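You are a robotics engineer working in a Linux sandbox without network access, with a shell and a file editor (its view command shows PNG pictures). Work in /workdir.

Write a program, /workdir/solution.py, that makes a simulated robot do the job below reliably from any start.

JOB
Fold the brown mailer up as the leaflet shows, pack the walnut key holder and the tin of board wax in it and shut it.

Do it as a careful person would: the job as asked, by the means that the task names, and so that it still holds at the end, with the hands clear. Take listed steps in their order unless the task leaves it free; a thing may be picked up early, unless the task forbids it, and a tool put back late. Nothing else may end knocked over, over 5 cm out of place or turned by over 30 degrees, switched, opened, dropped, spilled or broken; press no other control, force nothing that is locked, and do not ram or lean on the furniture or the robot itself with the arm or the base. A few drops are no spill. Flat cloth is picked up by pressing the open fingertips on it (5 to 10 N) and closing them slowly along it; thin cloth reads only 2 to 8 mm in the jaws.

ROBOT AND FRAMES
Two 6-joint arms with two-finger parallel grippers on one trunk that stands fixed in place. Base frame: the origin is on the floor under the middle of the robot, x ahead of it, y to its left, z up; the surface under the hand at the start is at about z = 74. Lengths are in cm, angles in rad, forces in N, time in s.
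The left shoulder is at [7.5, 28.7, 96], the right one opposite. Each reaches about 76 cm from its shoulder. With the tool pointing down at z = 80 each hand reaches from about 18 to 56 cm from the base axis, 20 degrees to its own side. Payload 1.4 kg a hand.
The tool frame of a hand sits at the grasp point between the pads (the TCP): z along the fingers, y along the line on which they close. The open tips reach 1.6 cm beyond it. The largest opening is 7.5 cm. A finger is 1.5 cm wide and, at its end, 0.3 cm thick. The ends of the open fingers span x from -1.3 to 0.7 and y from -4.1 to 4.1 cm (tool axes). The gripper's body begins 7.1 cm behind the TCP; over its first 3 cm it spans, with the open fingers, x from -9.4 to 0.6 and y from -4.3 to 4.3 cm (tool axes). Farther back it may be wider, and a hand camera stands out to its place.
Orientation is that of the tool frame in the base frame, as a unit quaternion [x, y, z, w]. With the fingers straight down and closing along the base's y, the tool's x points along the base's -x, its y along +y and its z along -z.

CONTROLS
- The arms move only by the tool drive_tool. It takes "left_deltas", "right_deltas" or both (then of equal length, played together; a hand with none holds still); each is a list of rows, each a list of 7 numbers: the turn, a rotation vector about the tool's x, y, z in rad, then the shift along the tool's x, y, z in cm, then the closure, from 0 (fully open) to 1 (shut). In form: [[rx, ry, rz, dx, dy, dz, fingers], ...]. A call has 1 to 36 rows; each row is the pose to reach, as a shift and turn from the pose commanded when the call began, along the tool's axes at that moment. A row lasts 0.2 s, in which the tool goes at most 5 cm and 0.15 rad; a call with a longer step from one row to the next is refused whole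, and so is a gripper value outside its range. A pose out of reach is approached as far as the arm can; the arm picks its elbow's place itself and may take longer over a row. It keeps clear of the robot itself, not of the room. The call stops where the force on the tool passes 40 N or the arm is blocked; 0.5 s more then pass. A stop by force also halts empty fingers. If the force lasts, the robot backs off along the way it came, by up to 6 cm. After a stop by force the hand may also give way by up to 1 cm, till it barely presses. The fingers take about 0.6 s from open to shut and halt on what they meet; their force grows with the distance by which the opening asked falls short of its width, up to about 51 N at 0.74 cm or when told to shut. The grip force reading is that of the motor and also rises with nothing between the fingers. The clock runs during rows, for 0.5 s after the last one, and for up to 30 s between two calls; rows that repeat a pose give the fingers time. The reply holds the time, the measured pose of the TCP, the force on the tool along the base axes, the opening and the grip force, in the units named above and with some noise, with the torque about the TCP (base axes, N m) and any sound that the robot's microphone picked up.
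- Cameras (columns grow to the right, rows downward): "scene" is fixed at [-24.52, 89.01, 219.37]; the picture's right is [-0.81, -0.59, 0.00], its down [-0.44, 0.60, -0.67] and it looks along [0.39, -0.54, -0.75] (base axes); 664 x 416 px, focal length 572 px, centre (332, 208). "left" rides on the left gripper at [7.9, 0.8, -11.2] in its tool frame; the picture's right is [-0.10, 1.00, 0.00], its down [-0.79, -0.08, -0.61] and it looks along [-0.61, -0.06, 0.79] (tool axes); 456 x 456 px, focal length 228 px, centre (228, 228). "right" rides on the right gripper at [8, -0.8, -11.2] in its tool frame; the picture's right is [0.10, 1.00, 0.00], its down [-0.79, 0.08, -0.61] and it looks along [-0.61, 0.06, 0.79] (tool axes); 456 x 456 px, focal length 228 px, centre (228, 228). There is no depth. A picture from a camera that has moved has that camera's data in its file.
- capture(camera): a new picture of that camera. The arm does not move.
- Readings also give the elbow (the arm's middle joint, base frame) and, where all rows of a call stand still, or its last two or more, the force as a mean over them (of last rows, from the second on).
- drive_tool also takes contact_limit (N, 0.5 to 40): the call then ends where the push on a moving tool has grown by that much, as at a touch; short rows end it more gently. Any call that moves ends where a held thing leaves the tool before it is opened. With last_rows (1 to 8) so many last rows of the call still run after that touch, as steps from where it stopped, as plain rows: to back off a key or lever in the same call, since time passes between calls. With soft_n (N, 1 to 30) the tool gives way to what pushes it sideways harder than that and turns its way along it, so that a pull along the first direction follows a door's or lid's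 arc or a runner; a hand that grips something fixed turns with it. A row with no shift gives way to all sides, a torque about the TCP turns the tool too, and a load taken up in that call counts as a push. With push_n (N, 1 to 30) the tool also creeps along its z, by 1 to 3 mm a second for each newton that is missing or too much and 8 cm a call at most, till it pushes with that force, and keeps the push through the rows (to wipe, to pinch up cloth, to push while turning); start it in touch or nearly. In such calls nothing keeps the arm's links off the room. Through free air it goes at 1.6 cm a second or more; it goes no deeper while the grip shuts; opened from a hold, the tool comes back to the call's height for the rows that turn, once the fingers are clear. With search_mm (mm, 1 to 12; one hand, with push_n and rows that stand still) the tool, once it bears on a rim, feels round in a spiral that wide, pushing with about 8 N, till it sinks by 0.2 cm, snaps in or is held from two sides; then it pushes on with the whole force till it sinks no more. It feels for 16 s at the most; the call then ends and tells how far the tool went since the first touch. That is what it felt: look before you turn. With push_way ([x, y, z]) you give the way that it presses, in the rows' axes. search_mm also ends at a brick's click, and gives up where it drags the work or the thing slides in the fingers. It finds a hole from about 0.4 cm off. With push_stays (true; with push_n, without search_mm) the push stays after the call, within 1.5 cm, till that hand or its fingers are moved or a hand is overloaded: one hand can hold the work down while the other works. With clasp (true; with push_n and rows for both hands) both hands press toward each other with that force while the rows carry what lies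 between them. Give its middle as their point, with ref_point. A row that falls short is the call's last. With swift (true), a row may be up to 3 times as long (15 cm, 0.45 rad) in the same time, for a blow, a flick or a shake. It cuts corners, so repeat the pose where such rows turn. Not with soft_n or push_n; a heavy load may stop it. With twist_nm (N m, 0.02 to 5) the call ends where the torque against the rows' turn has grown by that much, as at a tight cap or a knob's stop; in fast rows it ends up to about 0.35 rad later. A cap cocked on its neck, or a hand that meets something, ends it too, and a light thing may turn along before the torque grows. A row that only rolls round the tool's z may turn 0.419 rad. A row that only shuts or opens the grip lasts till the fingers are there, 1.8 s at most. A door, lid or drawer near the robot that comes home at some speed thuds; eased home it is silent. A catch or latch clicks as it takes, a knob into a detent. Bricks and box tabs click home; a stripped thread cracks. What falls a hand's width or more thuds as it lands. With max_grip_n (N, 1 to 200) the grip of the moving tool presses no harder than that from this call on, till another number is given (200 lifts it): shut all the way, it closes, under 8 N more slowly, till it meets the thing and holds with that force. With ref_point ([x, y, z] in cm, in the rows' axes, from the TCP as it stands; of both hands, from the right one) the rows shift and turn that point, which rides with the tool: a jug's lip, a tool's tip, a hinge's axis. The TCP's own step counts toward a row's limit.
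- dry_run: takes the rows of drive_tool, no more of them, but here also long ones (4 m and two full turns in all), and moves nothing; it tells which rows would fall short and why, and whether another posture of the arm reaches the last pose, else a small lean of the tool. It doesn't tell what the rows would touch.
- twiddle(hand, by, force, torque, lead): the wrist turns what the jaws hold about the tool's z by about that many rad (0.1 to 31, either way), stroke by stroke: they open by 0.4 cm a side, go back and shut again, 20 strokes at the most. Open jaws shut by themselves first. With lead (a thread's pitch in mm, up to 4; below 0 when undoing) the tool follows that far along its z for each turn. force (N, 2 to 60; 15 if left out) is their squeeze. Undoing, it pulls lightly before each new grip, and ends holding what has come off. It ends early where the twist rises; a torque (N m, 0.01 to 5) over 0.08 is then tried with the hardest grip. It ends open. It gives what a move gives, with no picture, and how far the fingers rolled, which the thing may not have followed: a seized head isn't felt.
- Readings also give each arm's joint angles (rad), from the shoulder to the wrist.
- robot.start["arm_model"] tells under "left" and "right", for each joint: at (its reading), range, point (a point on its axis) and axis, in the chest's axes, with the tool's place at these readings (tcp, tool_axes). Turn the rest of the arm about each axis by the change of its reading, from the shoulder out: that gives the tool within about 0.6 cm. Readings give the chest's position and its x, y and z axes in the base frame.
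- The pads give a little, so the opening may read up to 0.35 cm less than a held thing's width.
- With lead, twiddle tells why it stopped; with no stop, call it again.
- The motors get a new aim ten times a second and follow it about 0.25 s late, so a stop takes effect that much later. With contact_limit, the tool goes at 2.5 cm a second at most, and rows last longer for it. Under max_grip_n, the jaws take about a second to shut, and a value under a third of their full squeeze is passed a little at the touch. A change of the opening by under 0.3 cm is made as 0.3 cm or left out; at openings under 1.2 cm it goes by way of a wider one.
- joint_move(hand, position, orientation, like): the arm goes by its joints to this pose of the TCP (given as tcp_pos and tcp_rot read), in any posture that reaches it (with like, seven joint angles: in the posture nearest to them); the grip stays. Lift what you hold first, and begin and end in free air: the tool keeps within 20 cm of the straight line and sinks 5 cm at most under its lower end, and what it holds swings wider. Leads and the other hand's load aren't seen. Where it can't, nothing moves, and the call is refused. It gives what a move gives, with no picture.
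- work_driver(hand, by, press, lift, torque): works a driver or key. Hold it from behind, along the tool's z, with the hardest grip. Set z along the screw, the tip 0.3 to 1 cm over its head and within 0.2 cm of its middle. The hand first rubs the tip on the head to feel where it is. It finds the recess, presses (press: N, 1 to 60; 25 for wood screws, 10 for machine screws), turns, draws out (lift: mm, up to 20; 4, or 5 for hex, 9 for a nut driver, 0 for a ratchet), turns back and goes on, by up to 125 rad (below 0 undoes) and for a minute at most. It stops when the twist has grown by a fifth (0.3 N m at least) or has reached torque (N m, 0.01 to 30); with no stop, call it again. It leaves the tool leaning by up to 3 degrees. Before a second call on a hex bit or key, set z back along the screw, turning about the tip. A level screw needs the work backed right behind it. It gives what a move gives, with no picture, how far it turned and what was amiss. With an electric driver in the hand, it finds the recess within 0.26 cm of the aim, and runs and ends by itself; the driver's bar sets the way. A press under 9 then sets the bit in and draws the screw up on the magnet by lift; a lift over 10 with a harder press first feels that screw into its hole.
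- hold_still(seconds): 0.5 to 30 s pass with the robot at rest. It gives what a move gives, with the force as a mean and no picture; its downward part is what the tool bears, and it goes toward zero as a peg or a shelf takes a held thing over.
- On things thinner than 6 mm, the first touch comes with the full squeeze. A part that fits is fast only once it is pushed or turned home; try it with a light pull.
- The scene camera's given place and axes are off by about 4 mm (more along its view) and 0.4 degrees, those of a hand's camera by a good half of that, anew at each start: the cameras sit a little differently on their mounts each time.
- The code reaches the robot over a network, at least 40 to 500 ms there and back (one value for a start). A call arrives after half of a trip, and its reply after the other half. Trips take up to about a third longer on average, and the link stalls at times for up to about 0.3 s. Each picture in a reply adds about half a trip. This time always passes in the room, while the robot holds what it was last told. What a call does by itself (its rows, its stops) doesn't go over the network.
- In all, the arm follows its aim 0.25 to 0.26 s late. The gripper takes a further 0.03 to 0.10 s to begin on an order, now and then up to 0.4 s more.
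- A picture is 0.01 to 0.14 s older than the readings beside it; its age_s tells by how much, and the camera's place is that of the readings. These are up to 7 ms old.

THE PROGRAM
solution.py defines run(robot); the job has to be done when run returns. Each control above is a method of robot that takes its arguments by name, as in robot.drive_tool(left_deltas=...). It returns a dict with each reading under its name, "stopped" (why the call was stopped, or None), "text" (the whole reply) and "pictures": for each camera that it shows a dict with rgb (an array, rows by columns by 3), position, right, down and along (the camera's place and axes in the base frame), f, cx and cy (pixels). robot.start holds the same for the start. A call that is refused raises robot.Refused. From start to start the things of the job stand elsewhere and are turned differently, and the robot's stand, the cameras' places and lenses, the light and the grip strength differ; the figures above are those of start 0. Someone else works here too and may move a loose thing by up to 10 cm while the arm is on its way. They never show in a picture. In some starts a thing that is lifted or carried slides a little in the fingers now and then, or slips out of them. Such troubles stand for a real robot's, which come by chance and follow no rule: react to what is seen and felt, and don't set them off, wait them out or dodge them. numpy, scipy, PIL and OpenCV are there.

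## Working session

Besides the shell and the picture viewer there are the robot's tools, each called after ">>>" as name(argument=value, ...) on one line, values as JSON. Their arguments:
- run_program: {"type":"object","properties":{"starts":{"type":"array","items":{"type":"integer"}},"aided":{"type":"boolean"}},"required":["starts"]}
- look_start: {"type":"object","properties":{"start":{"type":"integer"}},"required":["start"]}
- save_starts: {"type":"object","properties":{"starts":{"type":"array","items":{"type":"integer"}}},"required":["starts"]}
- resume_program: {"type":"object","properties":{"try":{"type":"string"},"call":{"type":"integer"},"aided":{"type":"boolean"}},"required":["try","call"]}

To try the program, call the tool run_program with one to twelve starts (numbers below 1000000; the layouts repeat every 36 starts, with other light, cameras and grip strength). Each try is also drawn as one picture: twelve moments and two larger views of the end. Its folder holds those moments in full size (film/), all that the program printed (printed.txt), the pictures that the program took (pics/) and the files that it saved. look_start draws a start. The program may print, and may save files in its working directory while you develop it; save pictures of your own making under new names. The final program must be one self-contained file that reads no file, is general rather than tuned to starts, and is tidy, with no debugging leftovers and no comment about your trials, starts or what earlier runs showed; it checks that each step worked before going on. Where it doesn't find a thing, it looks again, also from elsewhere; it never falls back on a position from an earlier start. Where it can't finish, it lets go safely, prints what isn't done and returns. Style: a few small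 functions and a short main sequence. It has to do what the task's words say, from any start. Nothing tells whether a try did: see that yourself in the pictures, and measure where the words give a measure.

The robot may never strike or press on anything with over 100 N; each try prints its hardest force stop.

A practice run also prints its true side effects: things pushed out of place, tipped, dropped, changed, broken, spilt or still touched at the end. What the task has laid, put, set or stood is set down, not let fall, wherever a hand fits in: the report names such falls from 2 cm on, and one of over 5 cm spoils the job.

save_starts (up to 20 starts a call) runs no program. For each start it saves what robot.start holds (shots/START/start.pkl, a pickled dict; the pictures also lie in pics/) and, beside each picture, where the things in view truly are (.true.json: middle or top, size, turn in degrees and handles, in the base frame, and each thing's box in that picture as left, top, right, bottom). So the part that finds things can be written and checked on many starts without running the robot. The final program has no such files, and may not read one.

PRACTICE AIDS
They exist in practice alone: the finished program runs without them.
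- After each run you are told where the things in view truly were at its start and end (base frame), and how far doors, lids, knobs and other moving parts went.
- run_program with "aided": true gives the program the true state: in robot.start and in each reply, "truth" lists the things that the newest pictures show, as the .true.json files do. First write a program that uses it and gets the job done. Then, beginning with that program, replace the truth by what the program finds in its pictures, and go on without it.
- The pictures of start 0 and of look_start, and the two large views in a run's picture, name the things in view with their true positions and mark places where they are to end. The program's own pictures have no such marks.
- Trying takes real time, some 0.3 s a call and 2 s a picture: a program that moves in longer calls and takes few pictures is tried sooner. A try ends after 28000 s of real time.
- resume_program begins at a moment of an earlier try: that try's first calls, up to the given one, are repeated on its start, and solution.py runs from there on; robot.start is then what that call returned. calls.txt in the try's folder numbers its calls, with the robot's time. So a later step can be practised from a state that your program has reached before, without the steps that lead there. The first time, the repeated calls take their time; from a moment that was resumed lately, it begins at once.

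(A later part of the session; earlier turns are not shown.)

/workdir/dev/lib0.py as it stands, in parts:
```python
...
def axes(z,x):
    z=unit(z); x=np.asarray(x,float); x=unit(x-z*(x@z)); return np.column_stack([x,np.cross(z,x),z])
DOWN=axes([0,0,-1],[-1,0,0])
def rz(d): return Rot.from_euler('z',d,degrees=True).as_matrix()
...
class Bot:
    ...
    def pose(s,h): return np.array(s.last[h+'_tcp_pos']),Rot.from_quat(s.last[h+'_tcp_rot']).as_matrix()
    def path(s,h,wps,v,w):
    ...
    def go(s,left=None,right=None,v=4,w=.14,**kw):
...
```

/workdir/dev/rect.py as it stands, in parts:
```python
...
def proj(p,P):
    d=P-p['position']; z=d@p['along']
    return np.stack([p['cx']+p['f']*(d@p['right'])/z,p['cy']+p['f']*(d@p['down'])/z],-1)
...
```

>>> run_program(starts=[28], aided=true)

```text
start 28: the program ran to its end; ended at 26 s after 14 calls; force stops 0; side effects: none; picture: runs/006_start28/film.png
truly, at the start (base frame, cm): brown mailer middle [41.1, 14.3, 74.1], turned -55.0 degrees; walnut key holder middle [54.1, 43.4, 74.9], turned 155.0 degrees; brown mailer inside top [41.5, 14.5, 74.3], turned -55.0 degrees; tin of board wax middle [54.0, -17.9, 74.9], turned 10.0 degrees; brown mailer left inner wall middle [29.8, 30.7, 74.1], turned to 0.0 degrees (shut 90.0, open 0.0); brown mailer left wall top middle [31.8, 27.8, 74.1], turned to 0.0 degrees (shut 90.0, open 0.0); brown mailer left back ear middle [41.6, 29.3, 74.1], turned to 0.0 degrees (shut 90.0, open 0.0); brown mailer left lid wing middle [49.7, 33.6, 74.1], turned to 0.0 degrees (shut 90.0, open 0.0); brown mailer left outer wall middle [33.7, 25.0, 74.1], turned to -0.0 degrees (shut 90.0, open 0.0)
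truly, at the end (base frame, cm): brown mailer middle [41.1, 14.3, 74.1], turned -55.0 degrees; walnut key holder middle [54.1, 43.4, 74.9], turned 155.0 degrees; tin of board wax middle [54.0, -17.9, 74.9], turned 10.0 degrees; brown mailer right front ear middle [40.7, -0.8, 74.1], turned to -0.0 degrees (shut 90.0, open 0.0); brown mailer front wall middle [33.7, 9.2, 74.1], turned to 0.0 degrees (shut 90.0, open 0.0); brown mailer right outer wall middle [48.5, 3.6, 74.1], turned to -0.0 degrees (shut 90.0, open 0.0); brown mailer right wall top middle [50.5, 0.7, 74.1], turned to 0.0 degrees (shut 90.0, open 0.0); brown mailer right inner wall middle [52.5, -2.1, 74.1], turned to 0.0 degrees (shut 90.0, open 0.0); brown mailer right back ear middle [55.4, 9.4, 74.1], turned to 0.0 degrees (shut 90.0, open 0.0); brown mailer left front ear middle [26.9, 19.2, 74.1], turned to -0.0 degrees (shut 90.0, open 0.0); brown mailer back wall middle [48.6, 19.4, 74.1], turned to -0.0 degrees (shut 90.0, open 0.0); brown mailer right lid wing middle [62.2, 15.5, 74.1], turned to 0.0 degrees (shut 90.0, open 0.0); brown mailer lid middle [55.9, 24.5, 74.1], turned to -0.0 degrees (shut 90.0, open 0.0); brown mailer left lid wing middle [49.7, 33.6, 74.1], turned to 0.0 degrees (shut 90.0, open 0.0); brown mailer tuck flap middle [62.9, 29.3, 74.1], turned to -0.0 degrees (shut 90.0, open 0.0)
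truly, parts that move: brown mailer left inner wall turns from 90 (shut) to 0 (open) degrees: 0 at the start, 0 to 0 on the way, 0 at the end; brown mailer left wall top turns from 90 (shut) to 0 (open) degrees: 0 at the start, 0 to 0 on the way, 0 at the end; brown mailer left back ear turns from 90 (shut) to 0 (open) degrees: 0 at the start, 0 to 0 on the way, 0 at the end; brown mailer left lid wing turns from 90 (shut) to 0 (open) degrees: 0 at the start, 0 to 0 on the way, 0 at the end; brown mailer left outer wall turns from 90 (shut) to 0 (open) degrees: -0 at the start, -0 to -0 on the way, -0 at the end; brown mailer left front ear turns from 90 (shut) to 0 (open) degrees: -0 at the start, -0 to -0 on the way, -0 at the end; brown mailer front wall turns from 90 (shut) to 0 (open) degrees: 0 at the start, 0 to 0 on the way, 0 at the end; brown mailer back wall turns from 90 (shut) to 0 (open) degrees: -0 at the start, -0 to -0 on the way, -0 at the end
 left t 7.2 p [35.89  8.14 94.82] err [-0.11  0.14 -0.18] rerr [ 0.9   0.37 -0.59] F [2.9, -1.2, 0.7] w 7.49 q [ 0.42  0.14  0.    1.89  0.75  0.88 -1.02]
 right t 10.1 p [32.66 -3.09 84.28] err [-0.34 -0.09  0.28] rerr [0.11 0.57 0.46] F [-2.5, -2.0, -0.2] w 7.49 q [0.71 0.64 0.   1.54 0.97 1.56 0.7 ]
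 right t 12.7 p [32.78 -2.98 84.25] err [-0.22  0.02  0.25] rerr [0.23 0.46 0.34] F [-2.0, -1.2, -1.1] w 0.0 q [0.71 0.64 0.   1.53 0.98 1.56 0.71]
 right t 15.3 p [34.29 -4.28 84.25] err [-1.71  1.72  0.25] rerr [  0.84  -0.   -50.48] F [-1.8, -2.5, 0.5] w 7.49 q [0.73 0.68 0.   1.47 0.99 1.57 0.04]
 right t 17.9 p [34.3  -4.22 84.17] err [-1.7   1.78  0.17] rerr [  0.59   0.08 -50.23] F [-1.1, -0.8, -0.6] w 0.0 q [0.73 0.68 0.   1.46 0.99 1.57 0.04]
 right t 22.8 p [37.43 -1.88 83.5 ] err [ 1.43 -1.88 -0.5 ] rerr [-0.23  0.79  1.61] F [2.1, 1.8, -0.1] w 7.49 q [0.63 0.62 0.   1.6  0.94 1.57 2.  ]
 right t 25.4 p [37.4  -1.84 83.5 ] err [ 1.4  -1.84 -0.5 ] rerr [-0.22  0.63  1.7 ] F [1.3, 0.2, -0.4] w 0.0 q [0.64 0.62 0.   1.6  0.94 1.57 2.  ]
```

```bash
cd /workdir; ls runs/006*/; python3 dev/mp.py 006 left -r 1: -g 0.55 -c 3 -s 1.3
```

```text
calls.txt
film
film.png
grip.pkl
pics
printed.txt
solution.py
6
```

View /workdir/view/a.png

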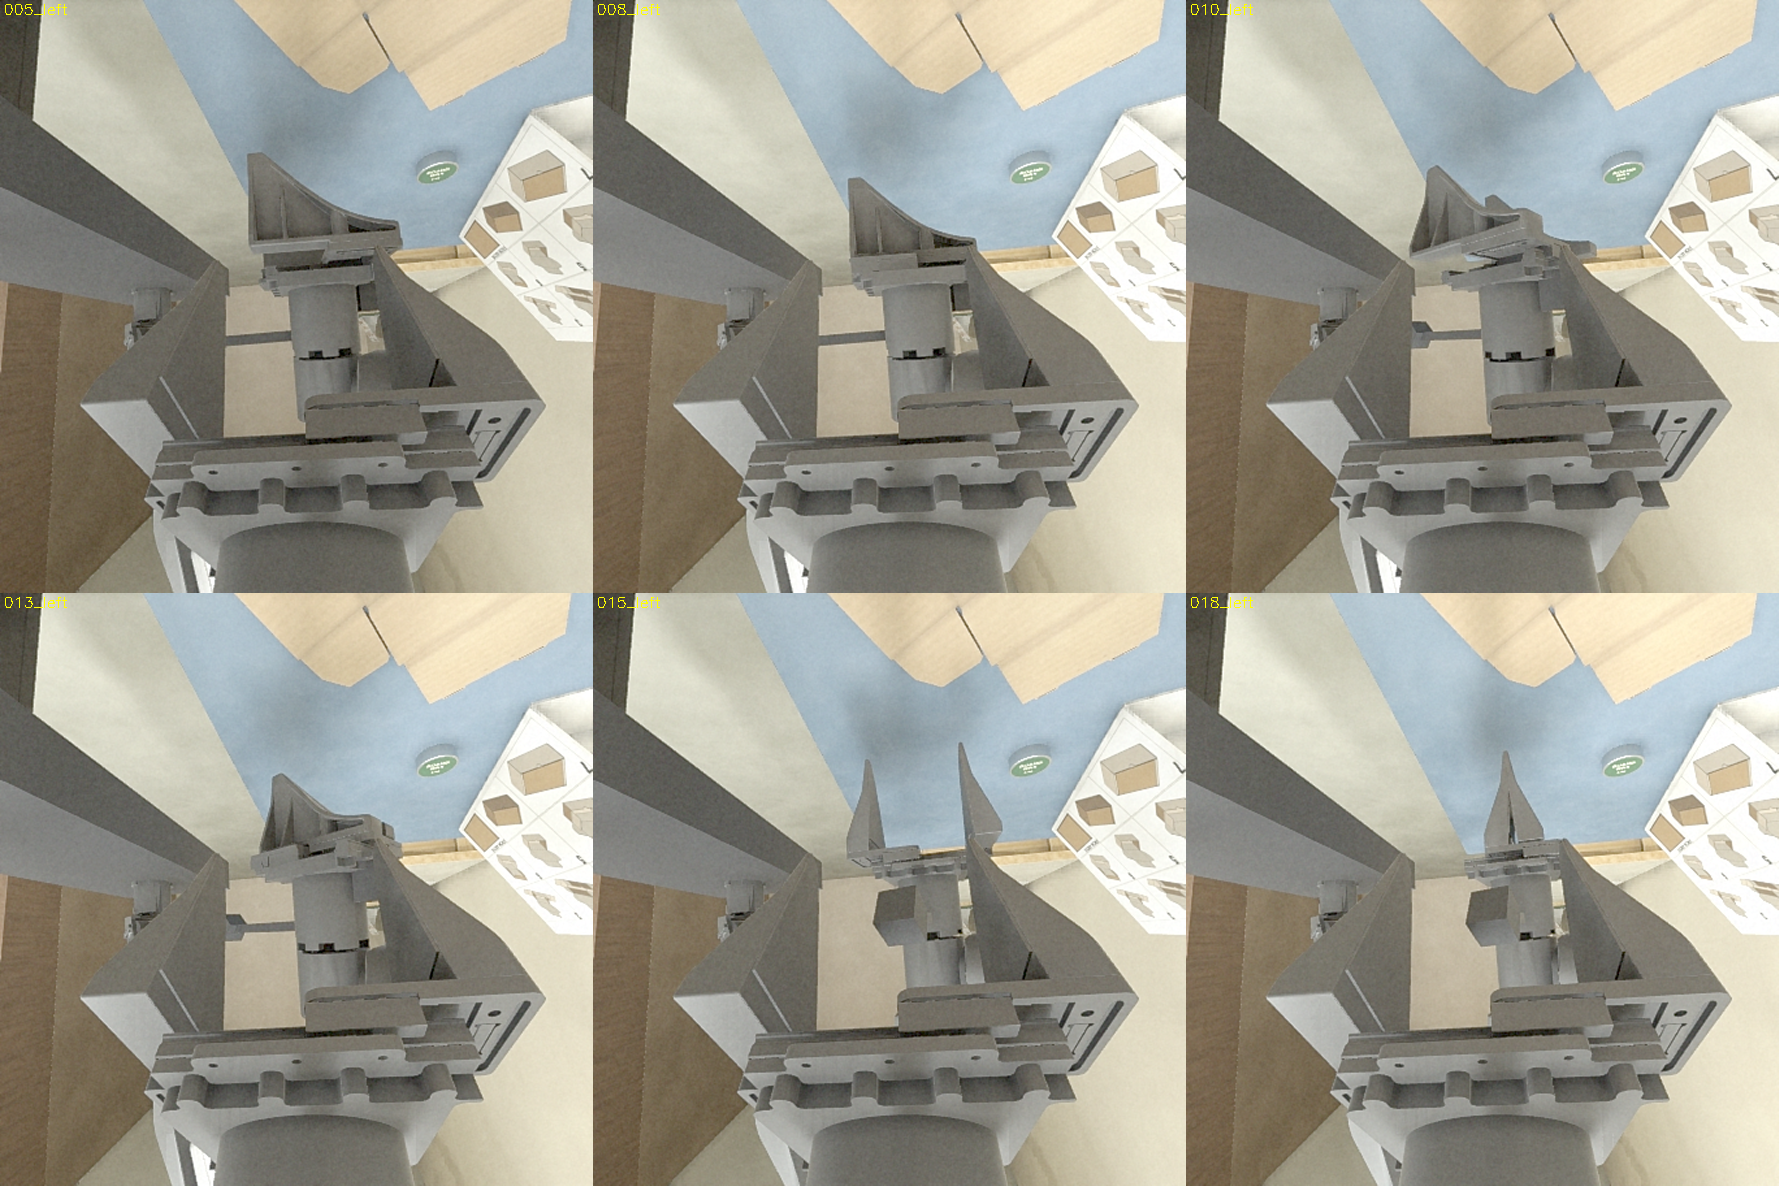

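```bash
cd /workdir; cat > dev/griprect.py <<'E'
import pickle,numpy as np,cv2,sys
sys.path.insert(0,'dev')
from rect import proj
L=pickle.load(open('runs/006_start28/grip.pkl','rb'))
ims=[]
sc=30
for i,(ax,off) in ((0,(0,-3.75)),(1,(0,0)),(4,(1,0.6)),(5,(1,0.6))):
    (p,R),pic=L[i]
    A,Z=np.meshgrid(np.arange(-13,13,1/sc),np.arange(-22,5,1/sc))
    P=np.zeros(A.shape+(3,));P[...,ax]=A;P[...,1-ax]=(-off if ax==0 else off);P[...,2]=Z
    q=proj(pic,P@R.T+p).astype(np.float32)-.5
    im=cv2.remap(pic['rgb'][:,:,::-1].copy(),q[...,0],q[...,1],cv2.INTER_CUBIC)
    im=(255*(im/255.)**.55).astype(np.uint8)
    for g in range(-12,13,2):
        x=int((g+13)*sc);cv2.putText(im,str(g),(x-8,22),0,.4,(0,0,255))
        for k in range(-22,5,2):
            y=int((k+22)*sc); cv2.circle(im,(x,y),1,(0,0,255),-1); cv2.putText(im,str(k),(2,y+4),0,.4,(0,0,255))
    ims.append(im)
cv2.imwrite('view/a.png',np.vstack([np.hstack(ims[:2]),np.hstack(ims[2:])]))
E
python3 dev/griprect.py
```

```text
(no output)
```

View /workdir/view/a.png

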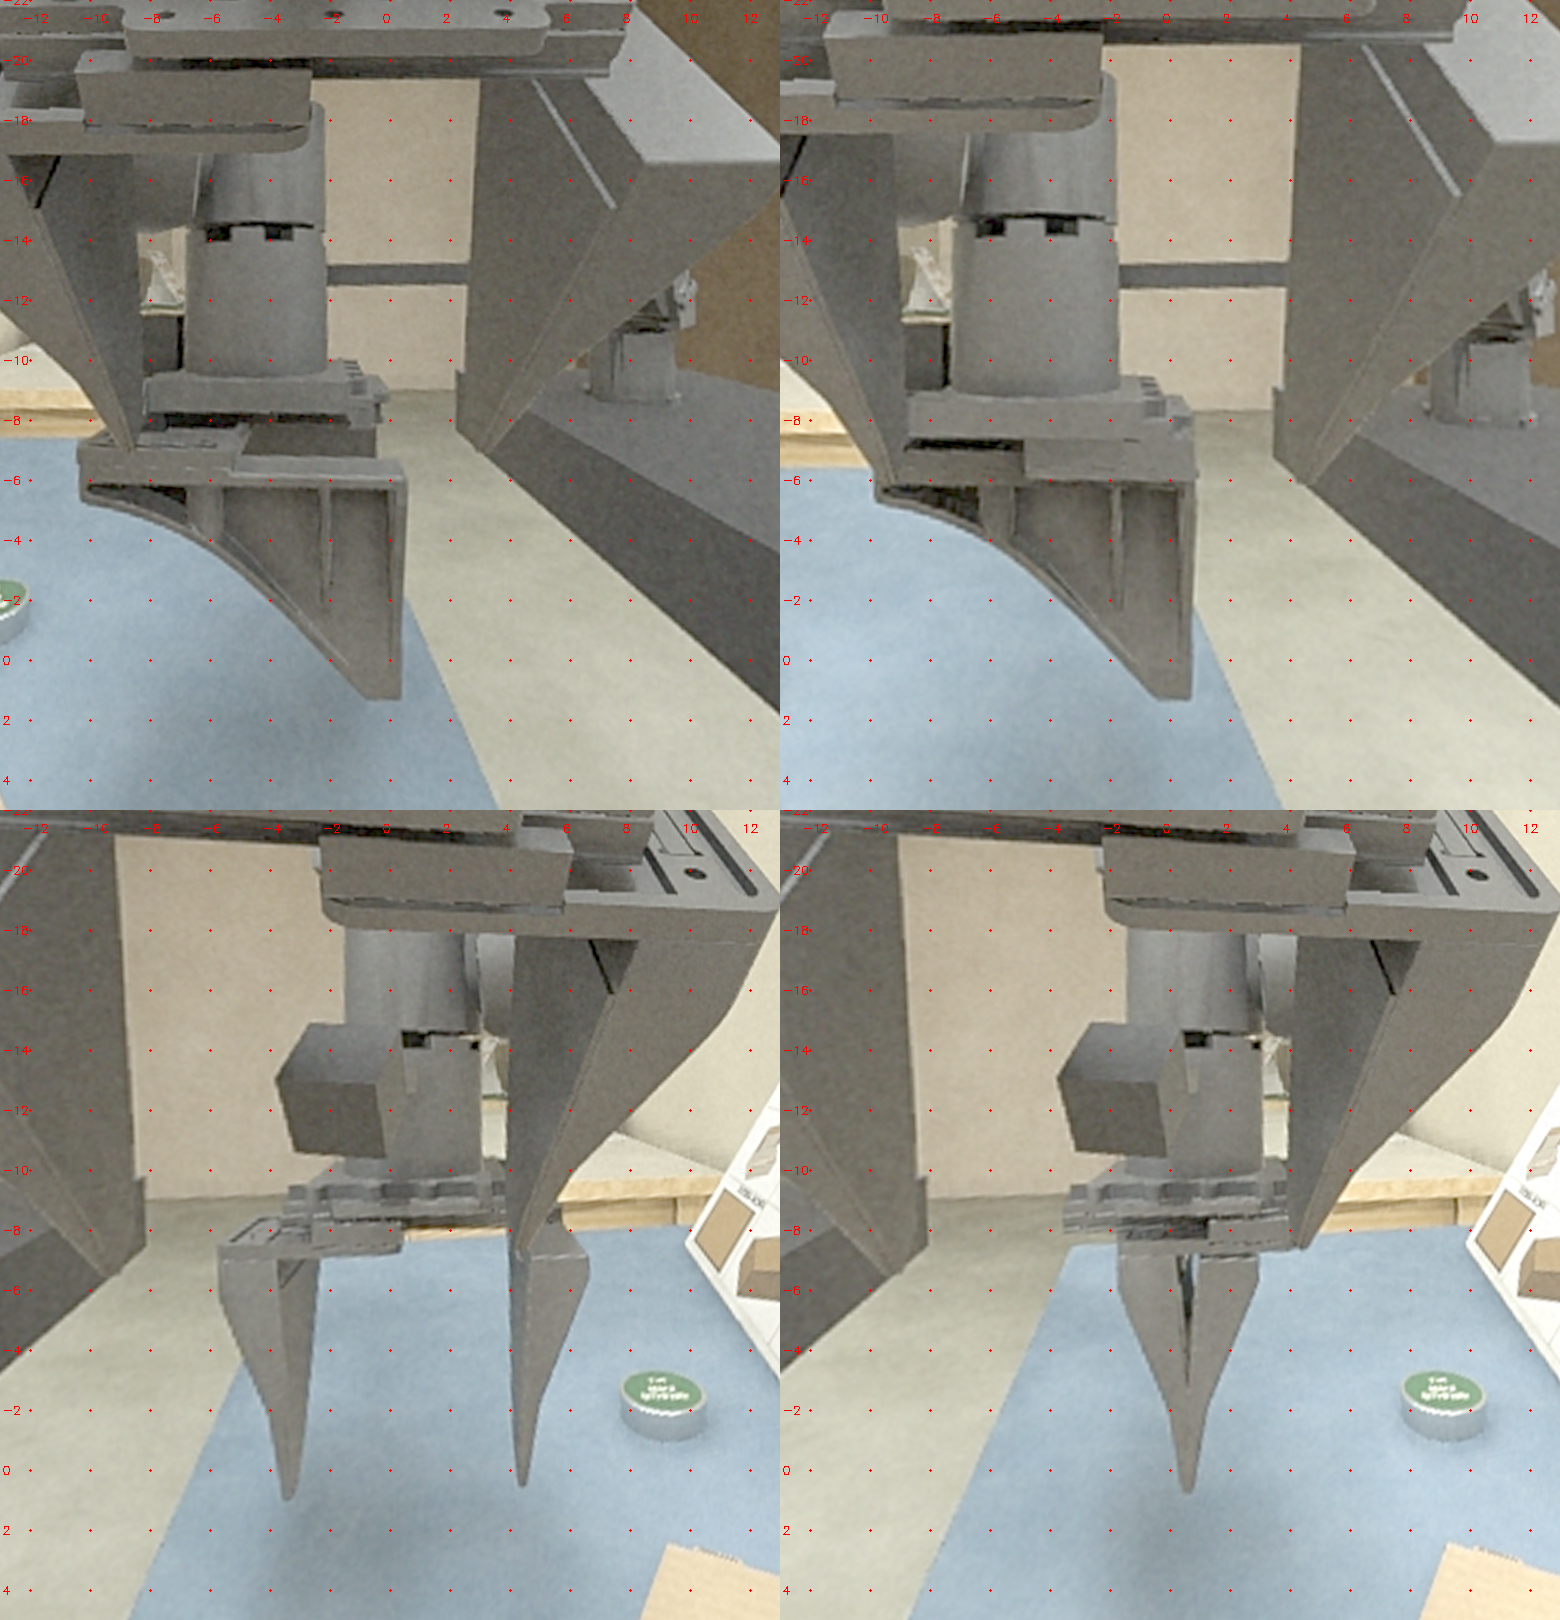

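```bash
cd /workdir; cat >> dev/lib0.py <<'E'
SH={'front wall':'F','back wall':'B','left front ear':'LFe','right front ear':'RFe','left back ear':'LBe','right back ear':'RBe','left outer wall':'Lo','left wall top':'Lt','left inner wall':'Li','right outer wall':'Ro','right wall top':'Rt','right inner wall':'Ri','lid':'lid','left lid wing':'Lw','right lid wing':'Rw','tuck flap':'tuck'}
def angs(r):
    T={t['name']:t for t in r['truth']}
    m=T.get('brown mailer',{})
    return f"M{m.get('centre')} {m.get('yaw')} tilt{m.get('tilt')} "+' '.join(f"{v}={T['brown mailer '+k]['now']:.0f}" for k,v in SH.items() if 'brown mailer '+k in T and abs(T['brown mailer '+k]['now'])>0.6)
class Frame:
    def __init__(s,r):
        m=[t for t in r['truth'] if t['name']=='brown mailer'][0]
        s.o=np.array([*m['centre'][:2],74.]); s.R=rz(m['yaw'])
    def p(s,*q): return s.o+s.R@np.array(q,float)
    def d(s,*q): return s.R@np.array(q,float)
def tip(p,R,t=(0,0,1.6)): return (np.array(p)-R@np.array(t,float),R)
E
cat dev/lib0.py > solution.py; cat >> solution.py <<'E'
def run(robot):
    b=Bot(robot); M=Frame(robot.start)
    def look(tag,h='right'):
        r=robot.capture(camera='scene'); p,R=b.pose(h)
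        print(tag,'tip',M.R.T@(p+R@[0,0,1.6]-M.o),'cmd',M.R.T@(b.cmd[h][0]+b.cmd[h][1]@[0,0,1.6]-M.o),'F',M.R.T@b.last[h+'_wrist_force'],angs(r))
    RL=axes(M.d(.3,0,-1),M.d(0,-1,0))
    b.go(left=[tip(M.p(-5,0,15),RL)+(1,),tip(M.p(-5,0,2),RL)+(1,)],right=[tip(M.p(25,0,15),DOWN)+(1,)])
    b.go(left=[tip(M.p(-5,0,-1.2),RL)],v=1); look('hold','left')
    RR=axes(M.d(-.6,0,-1),M.d(0,-1,0))
    b.go(right=[tip(M.p(25,0,2),RR)])
    b.go(right=[tip(M.p(25,0,-.3),RR)],v=.5); look('down')
    b.go(right=[tip(M.p(22.4,0,-.3),RR)],v=.5); look('in')
    for a in (5,10,20,30):
        t=np.radians(a); r=5.6
        b.go(right=[tip(M.p(16.8+r*np.cos(t),0,r*np.sin(t)),RR)],v=.5); look(f'a{a}')
    robot.capture(camera='right')
    for u in (20,18,16,14,12,10,8,6,8,10,14,20):
        b.go(right=[tip(M.p(u,0,3),RR)],v=1); look(f'u{u}')
E
```

```text
(no output)
```

>>> run_program(starts=[15], aided=true)

```text
start 15: the program ran to its end; ended at 37 s after 41 calls; force stops 0; side effects: order box is still touched; picture: runs/007_start15/film.png
truly, at the start (base frame, cm): brown mailer middle [34.7, 0.8, 74.1], turned -89.0 degrees; walnut key holder middle [31.0, 39.1, 74.9], turned -78.0 degrees; brown mailer inside top [35.1, 0.8, 74.3], turned -89.0 degrees; tin of board wax middle [40.9, -32.3, 74.9], turned 20.0 degrees; brown mailer left wall top middle [34.5, 17.3, 74.1], turned to 0.0 degrees (shut 90.0, open 0.0); brown mailer left inner wall middle [34.5, 20.7, 74.1], turned to 0.0 degrees (shut 90.0, open 0.0); brown mailer left outer wall middle [34.5, 13.8, 74.1], turned to -0.0 degrees (shut 90.0, open 0.0); brown mailer left back ear middle [43.5, 13.0, 74.1], turned to 0.0 degrees (shut 90.0, open 0.0); brown mailer left front ear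 middle [25.6, 12.8, 74.1], turned to -0.0 degrees (shut 90.0, open 0.0); brown mailer right outer wall middle [34.8, -12.2, 74.1], turned to -0.0 degrees (shut 90.0, open 0.0); brown mailer right front ear middle [25.9, -11.4, 74.1], turned to -0.0 degrees (shut 90.0, open 0.0); brown mailer right wall top middle [34.8, -15.7, 74.1], turned to 0.0 degrees (shut 90.0, open 0.0); brown mailer right inner wall middle [34.9, -19.1, 74.1], turned to 0.0 degrees (shut 90.0, open 0.0); brown mailer left lid wing middle [52.6, 12.0, 74.1], turned to 0.0 degrees (shut 90.0, open 0.0); brown mailer right back ear middle [43.7, -11.2, 74.1], turned to 0.0 degrees (shut 90.0, open 0.0); brown mailer back wall middle [43.7, 0.9, 74.1], turned to -0.0 degrees (shut 90.0, open 0.0)
truly, at the end (base frame, cm): brown mailer middle [34.7, 0.8, 74.1], turned -89.0 degrees; walnut key holder middle [31.0, 39.1, 74.9], turned -78.0 degrees; brown mailer inside top [35.1, 0.8, 74.3], turned -89.0 degrees; tin of board wax middle [40.9, -32.3, 74.9], turned 20.0 degrees; brown mailer right inner wall middle [34.9, -19.1, 74.2], turned to 0.0 degrees (shut 90.0, open 0.0); brown mailer right wall top middle [34.8, -15.7, 74.2], turned to -0.0 degrees (shut 90.0, open 0.0); brown mailer left outer wall middle [34.5, 13.8, 74.1], turned to 0.0 degrees (shut 90.0, open 0.0); brown mailer right outer wall middle [34.8, -12.2, 74.2], turned to 0.0 degrees (shut 90.0, open 0.0); brown mailer left wall top middle [34.5, 17.3, 74.1], turned to -0.0 degrees (shut 90.0, open 0.0); brown mailer left back ear middle [43.5, 13.0, 74.1], turned to 0.0 degrees (shut 90.0, open 0.0); brown mailer back wall middle [43.7, 0.9, 74.1], turned to 0.0 degrees (shut 90.0, open 0.0); brown mailer left front ear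 middle [25.6, 12.8, 74.1], turned to 0.0 degrees (shut 90.0, open 0.0); brown mailer front wall middle [25.6, 0.7, 74.1], turned to 0.0 degrees (shut 90.0, open 0.0); brown mailer right back ear middle [43.7, -11.3, 74.2], turned to 0.0 degrees (shut 90.0, open 0.0); brown mailer right front ear middle [25.9, -11.4, 74.2], turned to -0.0 degrees (shut 90.0, open 0.0); brown mailer left inner wall middle [34.5, 20.7, 74.1], turned to -0.0 degrees (shut 90.0, open 0.0)
truly, parts that move: brown mailer left wall top turns from 90 (shut) to 0 (open) degrees: 0 at the start, 0 to 0 on the way, -0 at the end; brown mailer left inner wall turns from 90 (shut) to 0 (open) degrees: 0 at the start, 0 to 0 on the way, -0 at the end; brown mailer left outer wall turns from 90 (shut) to 0 (open) degrees: -0 at the start, -0 to -0 on the way, 0 at the end; brown mailer left back ear turns from 90 (shut) to 0 (open) degrees: 0 at the start, 0 to 0 on the way, 0 at the end; brown mailer left front ear turns from 90 (shut) to 0 (open) degrees: -0 at the start, -0 to -0 on the way, 0 at the end; brown mailer right outer wall turns from 90 (shut) to 0 (open) degrees: -0 at the start, -0 to -0 on the way, 0 at the end; brown mailer right front ear turns from 90 (shut) to 0 (open) degrees: -0 at the start, -0 to -0 on the way, -0 at the end; brown mailer right wall top turns from 90 (shut) to 0 (open) degrees: 0 at the start, 0 to 0 on the way, -0 at the end
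hold tip [-5.02  0.37  0.36] cmd [-5.   0.  -1.2] F [-2.6  -0.25  7.8 ] M[34.7, 0.8, 74.1] -89.0 tilt0 
down tip [25.1   0.14  0.11] cmd [25.   0.  -0.3] F [ 0.2 -0.1  1.9] M[34.7, 0.8, 74.1] -89.0 tilt0 
in tip [22.92  0.2  -0.28] cmd [22.4  0.  -0.3] F [3.41 0.44 1.  ] M[34.7, 0.8, 74.1] -89.0 tilt0 
a5 tip [22.93  0.21 -0.15] cmd [22.38 -0.    0.49] F [ 2.63  1.65 -1.5 ] M[34.7, 0.8, 74.1] -89.0 tilt0 
a10 tip [22.73  0.2   0.42] cmd [22.31  0.    0.97] F [ 0.14  2.5  -1.9 ] M[34.7, 0.8, 74.1] -89.0 tilt0 
a20 tip [22.5   0.11  1.33] cmd [22.06 -0.    1.92] F [ 0.24  2.4  -2.  ] M[34.7, 0.8, 74.1] -89.0 tilt0 
a30 tip [22.02 -0.01  2.18] cmd [21.65 -0.    2.8 ] F [ 0.72  0.89 -2.9 ] M[34.7, 0.8, 74.1] -89.0 tilt0 
u20 tip [20.29 -0.14  2.51] cmd [20.  0.  3.] F [ 1.33  1.58 -0.5 ] M[34.7, 0.8, 74.1] -89.0 tilt0 
u18 tip [18.29 -0.25  2.51] cmd [18. -0.  3.] F [ 0.55  2.99 -1.3 ] M[34.7, 0.8, 74.1] -89.0 tilt0 
u16 tip [16.16 -0.26  2.51] cmd [16. -0.  3.] F [ 0.92  1.18 -0.3 ] M[34.7, 0.8, 74.1] -89.0 tilt0 
u14 tip [14.1  -0.41  2.61] cmd [14.  0.  3.] F [ 0.21  0.8  -1.1 ] M[34.7, 0.8, 74.1] -89.0 tilt0 
u12 tip [12.12 -0.69  2.72] cmd [12.  0.  3.] F [ 0.29 -0.71 -0.6 ] M[34.7, 0.8, 74.1] -89.0 tilt0 
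u10 tip [10.19 -0.64  2.91] cmd [10. -0.  3.] F [ 0.97 -1.82  0.7 ] M[34.7, 0.8, 74.1] -89.0 tilt0 
u8 tip [ 8.2  -0.41  3.22] cmd [ 8. -0.  3.] F [ 1.54 -3.53  1.9 ] M[34.7, 0.8, 74.1] -89.0 tilt0 
u6 tip [ 6.2  -0.42  3.21] cmd [6. 0. 3.] F [ 1.17 -1.52  0.4 ] M[34.7, 0.8, 74.1] -89.0 tilt0 
u8 tip [7.61 0.4  3.06] cmd [ 8. -0.  3.] F [-0.47  1.71  0.1 ] M[34.7, 0.8, 74.1] -89.0 tilt0 
u10 tip [9.93 0.11 2.44] cmd [10. -0.  3.] F [-0.29  0.51 -1.2 ] M[34.7, 0.8, 74.1] -89.0 tilt0 
u14 tip [13.93  0.12  2.46] cmd [14.  0.  3.] F [-0.56  2.21 -1.3 ] M[34.7, 0.8, 74.1] -89.0 tilt0 
u20 tip [20.03 -0.31  2.48] cmd [20.  0.  3.] F [-0.29  0.31 -1.9 ] M[34.7, 0.8, 74.1] -89.0 tilt0
```

```bash
cd /workdir; cat runs/007*/printed.txt; python3 dev/mp.py 007 scene -r 1: -c 5 -k 150,60,500,360 -s 1.1
```

```text
hold tip [-5.02  0.37  0.36] cmd [-5.   0.  -1.2] F [-2.6  -0.25  7.8 ] M[34.7, 0.8, 74.1] -89.0 tilt0 
down tip [25.1   0.14  0.11] cmd [25.   0.  -0.3] F [ 0.2 -0.1  1.9] M[34.7, 0.8, 74.1] -89.0 tilt0 
in tip [22.92  0.2  -0.28] cmd [22.4  0.  -0.3] F [3.41 0.44 1.  ] M[34.7, 0.8, 74.1] -89.0 tilt0 
a5 tip [22.93  0.21 -0.15] cmd [22.38 -0.    0.49] F [ 2.63  1.65 -1.5 ] M[34.7, 0.8, 74.1] -89.0 tilt0 
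a10 tip [22.73  0.2   0.42] cmd [22.31  0.    0.97] F [ 0.14  2.5  -1.9 ] M[34.7, 0.8, 74.1] -89.0 tilt0 
a20 tip [22.5   0.11  1.33] cmd [22.06 -0.    1.92] F [ 0.24  2.4  -2.  ] M[34.7, 0.8, 74.1] -89.0 tilt0 
a30 tip [22.02 -0.01  2.18] cmd [21.65 -0.    2.8 ] F [ 0.72  0.89 -2.9 ] M[34.7, 0.8, 74.1] -89.0 tilt0 
u20 tip [20.29 -0.14  2.51] cmd [20.  0.  3.] F [ 1.33  1.58 -0.5 ] M[34.7, 0.8, 74.1] -89.0 tilt0 
u18 tip [18.29 -0.25  2.51] cmd [18. -0.  3.] F [ 0.55  2.99 -1.3 ] M[34.7, 0.8, 74.1] -89.0 tilt0 
u16 tip [16.16 -0.26  2.51] cmd [16. -0.  3.] F [ 0.92  1.18 -0.3 ] M[34.7, 0.8, 74.1] -89.0 tilt0 
u14 tip [14.1  -0.41  2.61] cmd [14.  0.  3.] F [ 0.21  0.8  -1.1 ] M[34.7, 0.8, 74.1] -89.0 tilt0 
u12 tip [12.12 -0.69  2.72] cmd [12.  0.  3.] F [ 0.29 -0.71 -0.6 ] M[34.7, 0.8, 74.1] -89.0 tilt0 
u10 tip [10.19 -0.64  2.91] cmd [10. -0.  3.] F [ 0.97 -1.82  0.7 ] M[34.7, 0.8, 74.1] -89.0 tilt0 
u8 tip [ 8.2  -0.41  3.22] cmd [ 8. -0.  3.] F [ 1.54 -3.53  1.9 ] M[34.7, 0.8, 74.1] -89.0 tilt0 
u6 tip [ 6.2  -0.42  3.21] cmd [6. 0. 3.] F [ 1.17 -1.52  0.4 ] M[34.7, 0.8, 74.1] -89.0 tilt0 
u8 tip [7.61 0.4  3.06] cmd [ 8. -0.  3.] F [-0.47  1.71  0.1 ] M[34.7, 0.8, 74.1] -89.0 tilt0 
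u10 tip [9.93 0.11 2.44] cmd [10. -0.  3.] F [-0.29  0.51 -1.2 ] M[34.7, 0.8, 74.1] -89.0 tilt0 
u14 tip [13.93  0.12  2.46] cmd [14.  0.  3.] F [-0.56  2.21 -1.3 ] M[34.7, 0.8, 74.1] -89.0 tilt0 
u20 tip [20.03 -0.31  2.48] cmd [20.  0.  3.] F [-0.29  0.31 -1.9 ] M[34.7, 0.8, 74.1] -89.0 tilt0 
19
```

View /workdir/view/a.png

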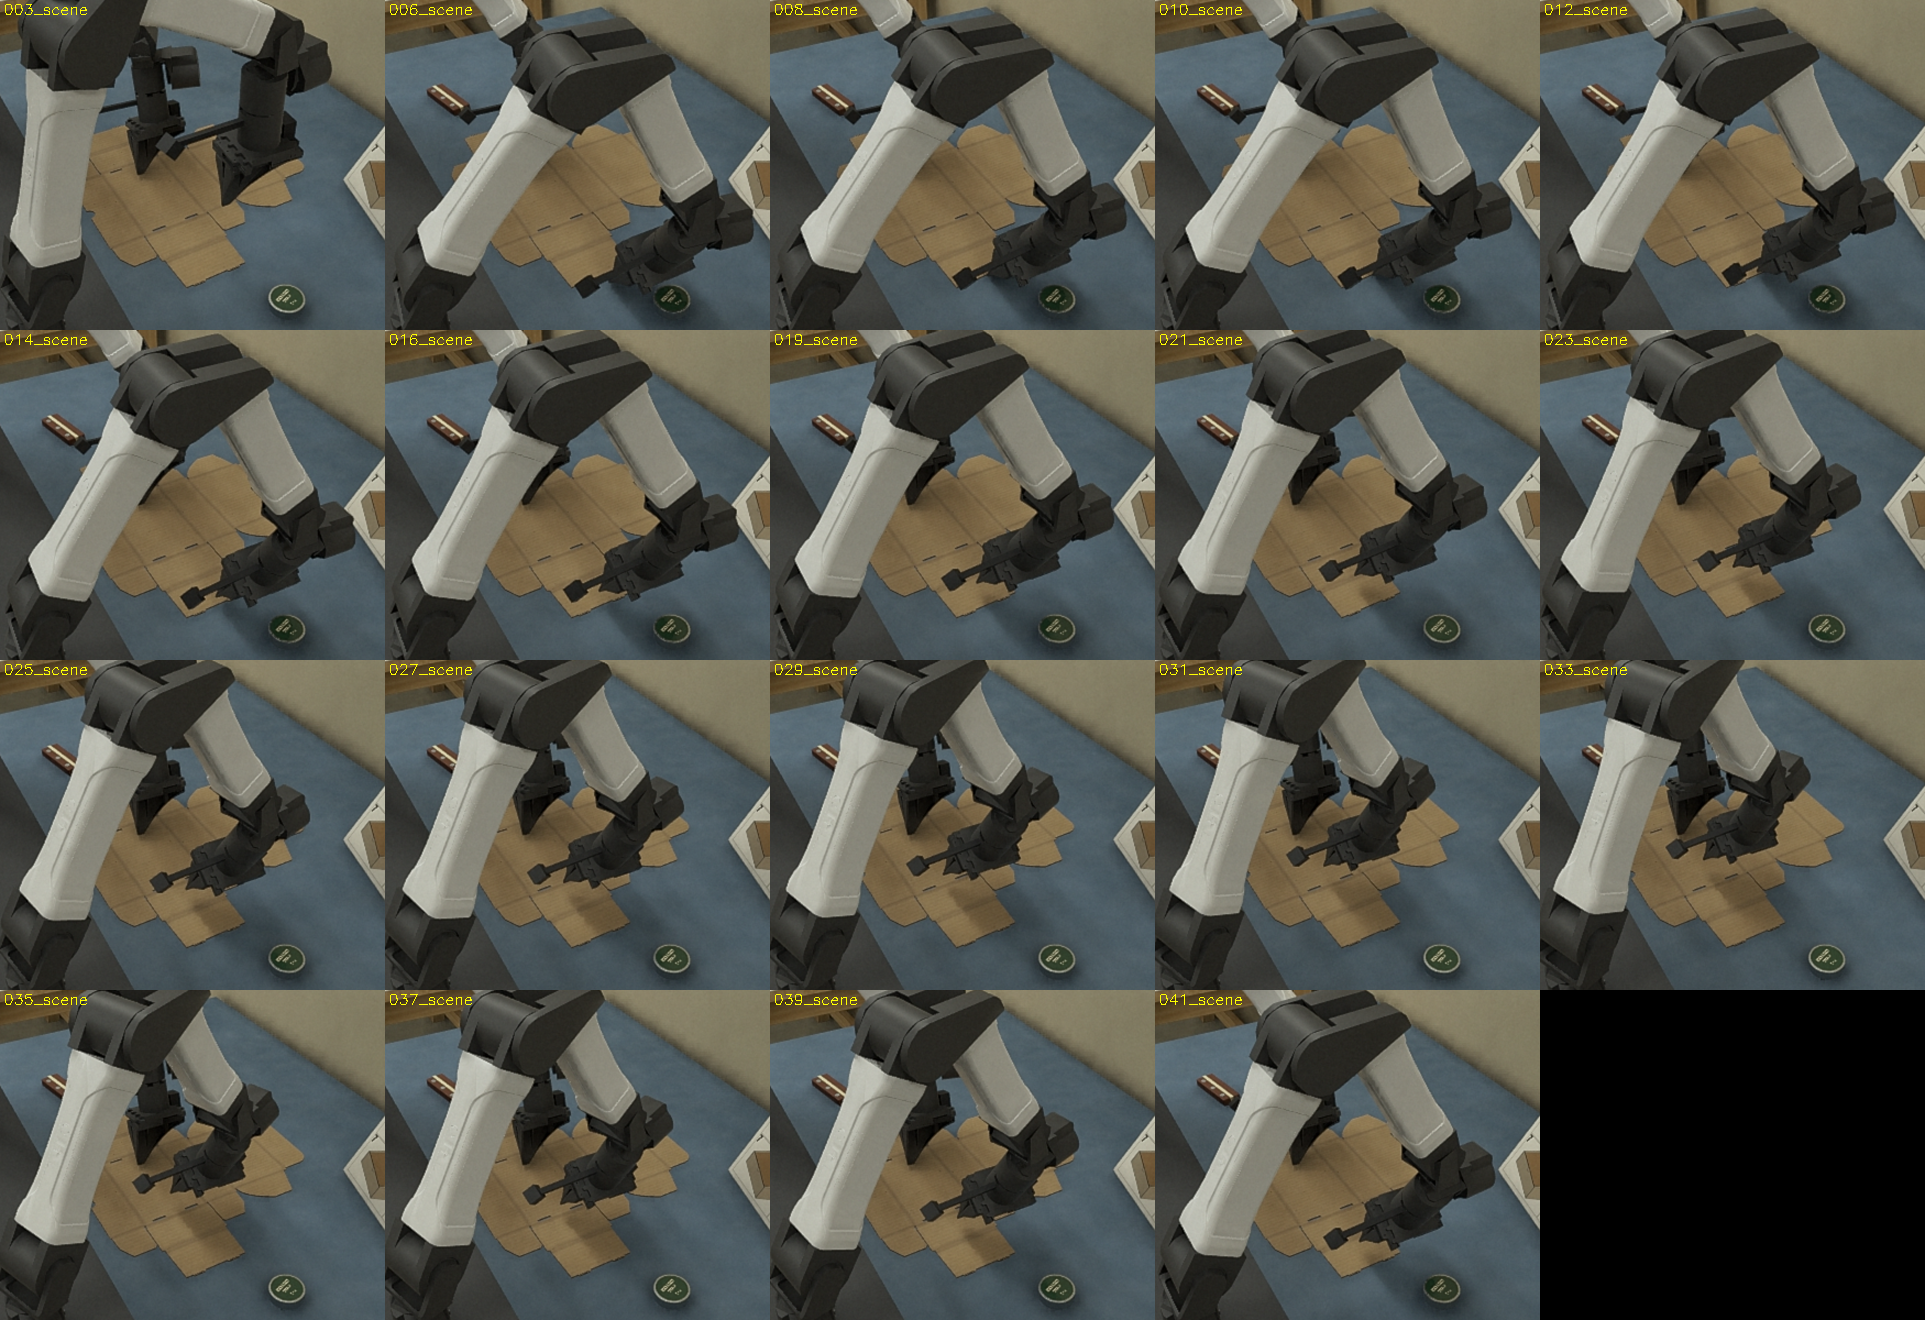

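```bash
cd /workdir; cat dev/lib0.py > solution.py; cat >> solution.py <<'E'
def run(robot):
    b=Bot(robot); M=Frame(robot.start)
    def look(tag,h='right',cam='right'):
        r=robot.capture(camera=cam); p,R=b.pose(h)
        print(tag,'tip',M.R.T@(p+R@[0,0,1.6]-M.o),'F',M.R.T@b.last[h+'_wrist_force'],angs(r))
    RL=axes(M.d(.3,0,-1),M.d(0,-1,0))
    b.go(left=[tip(M.p(-5,0,15),RL)+(1,),tip(M.p(-5,0,2),RL)+(1,)],right=[tip(M.p(25,0,15),DOWN)+(1,)])
    b.go(left=[tip(M.p(-5,0,-2.2),RL)],v=1)
    for tilt in (0,.6):
        RR=axes(M.d(-tilt,0,-1),M.d(0,-1,0))
        b.go(right=[tip(M.p(25,0,2),RR)])
        b.go(right=[tip(M.p(25,0,-.2),RR)],v=.5)
        b.go(right=[tip(M.p(21.3,0,-.1),RR)],v=.5); look('in')
        for z in (.7,1.3,2,3):
            b.go(right=[tip(M.p(21.3-z*z/12,0,z),RR)],v=.3); look(f'z{z}')
        b.go(right=[tip(M.p(25,0,3),RR)])
E
```

```text
(no output)
```

>>> run_program(starts=[15], aided=true)

```text
start 15: the program ran to its end; ended at 33 s after 28 calls; force stops 0; side effects: order box is still touched; picture: runs/008_start15/film.png
truly, at the start (base frame, cm): brown mailer middle [34.7, 0.8, 74.1], turned -89.0 degrees; walnut key holder middle [31.0, 39.1, 74.9], turned -78.0 degrees; brown mailer inside top [35.1, 0.8, 74.3], turned -89.0 degrees; tin of board wax middle [40.9, -32.3, 74.9], turned 20.0 degrees; brown mailer left wall top middle [34.5, 17.3, 74.1], turned to 0.0 degrees (shut 90.0, open 0.0); brown mailer left inner wall middle [34.5, 20.7, 74.1], turned to 0.0 degrees (shut 90.0, open 0.0); brown mailer left outer wall middle [34.5, 13.8, 74.1], turned to -0.0 degrees (shut 90.0, open 0.0); brown mailer left back ear middle [43.5, 13.0, 74.1], turned to 0.0 degrees (shut 90.0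, open 0.0); brown mailer left front ear middle [25.6, 12.8, 74.1], turned to -0.0 degrees (shut 90.0, open 0.0); brown mailer right outer wall middle [34.8, -12.2, 74.1], turned to -0.0 degrees (shut 90.0, open 0.0); brown mailer right front ear middle [25.9, -11.4, 74.1], turned to -0.0 degrees (shut 90.0, open 0.0); brown mailer right wall top middle [34.8, -15.7, 74.1], turned to 0.0 degrees (shut 90.0, open 0.0); brown mailer right inner wall middle [34.9, -19.1, 74.1], turned to 0.0 degrees (shut 90.0, open 0.0); brown mailer left lid wing middle [52.6, 12.0, 74.1], turned to 0.0 degrees (shut 90.0, open 0.0); brown mailer right back ear middle [43.7, -11.2, 74.1], turned to 0.0 degrees (shut 90.0, open 0.0); brown mailer back wall middle [43.7, 0.9, 74.1], turned to -0.0 degrees (shut 90.0, open 0.0)
truly, at the end (base frame, cm): brown mailer middle [34.7, 0.8, 74.1], turned -89.0 degrees; walnut key holder middle [31.0, 39.1, 74.9], turned -78.0 degrees; brown mailer inside top [35.1, 0.8, 74.3], turned -89.0 degrees; tin of board wax middle [40.9, -32.3, 74.9], turned 20.0 degrees; brown mailer left outer wall middle [34.5, 13.8, 74.1], turned to 0.0 degrees (shut 90.0, open 0.0); brown mailer right inner wall middle [34.9, -19.1, 74.2], turned to 0.0 degrees (shut 90.0, open 0.0); brown mailer left back ear middle [43.5, 13.0, 74.1], turned to 0.0 degrees (shut 90.0, open 0.0); brown mailer right wall top middle [34.8, -15.7, 74.2], turned to -0.0 degrees (shut 90.0, open 0.0); brown mailer left wall top middle [34.5, 17.3, 74.1], turned to -0.0 degrees (shut 90.0, open 0.0); brown mailer back wall middle [43.7, 0.9, 74.1], turned to 0.0 degrees (shut 90.0, open 0.0); brown mailer left front ear middle [25.6, 12.8, 74.1], turned to 0.0 degrees (shut 90.0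, open 0.0); brown mailer front wall middle [25.6, 0.7, 74.1], turned to 0.0 degrees (shut 90.0, open 0.0); brown mailer right outer wall middle [34.8, -12.2, 74.2], turned to 0.0 degrees (shut 90.0, open 0.0); brown mailer left inner wall middle [34.5, 20.7, 74.1], turned to -0.0 degrees (shut 90.0, open 0.0); brown mailer right back ear middle [43.7, -11.3, 74.1], turned to 0.0 degrees (shut 90.0, open 0.0); brown mailer right front ear middle [25.9, -11.4, 74.2], turned to -0.0 degrees (shut 90.0, open 0.0)
truly, parts that move: brown mailer left wall top turns from 90 (shut) to 0 (open) degrees: 0 at the start, 0 to 0 on the way, -0 at the end; brown mailer left inner wall turns from 90 (shut) to 0 (open) degrees: 0 at the start, 0 to 0 on the way, -0 at the end; brown mailer left outer wall turns from 90 (shut) to 0 (open) degrees: -0 at the start, -0 to -0 on the way, 0 at the end; brown mailer left back ear turns from 90 (shut) to 0 (open) degrees: 0 at the start, 0 to 0 on the way, 0 at the end; brown mailer left front ear turns from 90 (shut) to 0 (open) degrees: -0 at the start, -0 to -0 on the way, 0 at the end; brown mailer right outer wall turns from 90 (shut) to 0 (open) degrees: -0 at the start, -0 to -0 on the way, 0 at the end; brown mailer right front ear turns from 90 (shut) to 0 (open) degrees: -0 at the start, -0 to -0 on the way, -0 at the end; brown mailer right wall top turns from 90 (shut) to 0 (open) degrees: 0 at the start, 0 to 0 on the way, -0 at the end
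in tip [23.01 -0.32  0.15] F [ 6.06 -2.41  1.6 ] M[34.7, 0.8, 74.1] -89.0 tilt0 
z0.7 tip [21.92 -0.5   0.34] F [ 0.19 -0.8  -0.1 ] M[34.7, 0.8, 74.1] -89.0 tilt0 
z1.3 tip [21.79 -0.2   0.7 ] F [ 0.31  0.69 -0.3 ] M[34.7, 0.8, 74.1] -89.0 tilt0 
z2 tip [21.59 -0.27  1.35] F [ 0.13  1.9  -2.1 ] M[34.7, 0.8, 74.1] -89.0 tilt0 
z3 tip [21.13 -0.24  2.36] F [ 0.69 -0.61 -1.4 ] M[34.7, 0.8, 74.1] -89.0 tilt0 
in tip [22.77  0.12 -0.11] F [8.83 1.75 4.6 ] M[34.7, 0.8, 74.1] -89.0 tilt0 
z0.7 tip [21.87  0.03  0.25] F [ 1.43  1.58 -1.9 ] M[34.7, 0.8, 74.1] -89.0 tilt0 
z1.3 tip [21.58  0.05  0.6 ] F [ 1.13  1.88 -1.5 ] M[34.7, 0.8, 74.1] -89.0 tilt0 
z2 tip [21.42  0.12  1.35] F [ 1.32  1.08 -1.8 ] M[34.7, 0.8, 74.1] -89.0 tilt0 
z3 tip [20.99 -0.03  2.26] F [ 0.53  1.49 -2.  ] M[34.7, 0.8, 74.1] -89.0 tilt0
```

```bash
cd /workdir; python3 dev/mp.py 008 right -r 1: -c 5 -k 120,110,310,290 -s 2 -g .7
```

```text
10
```

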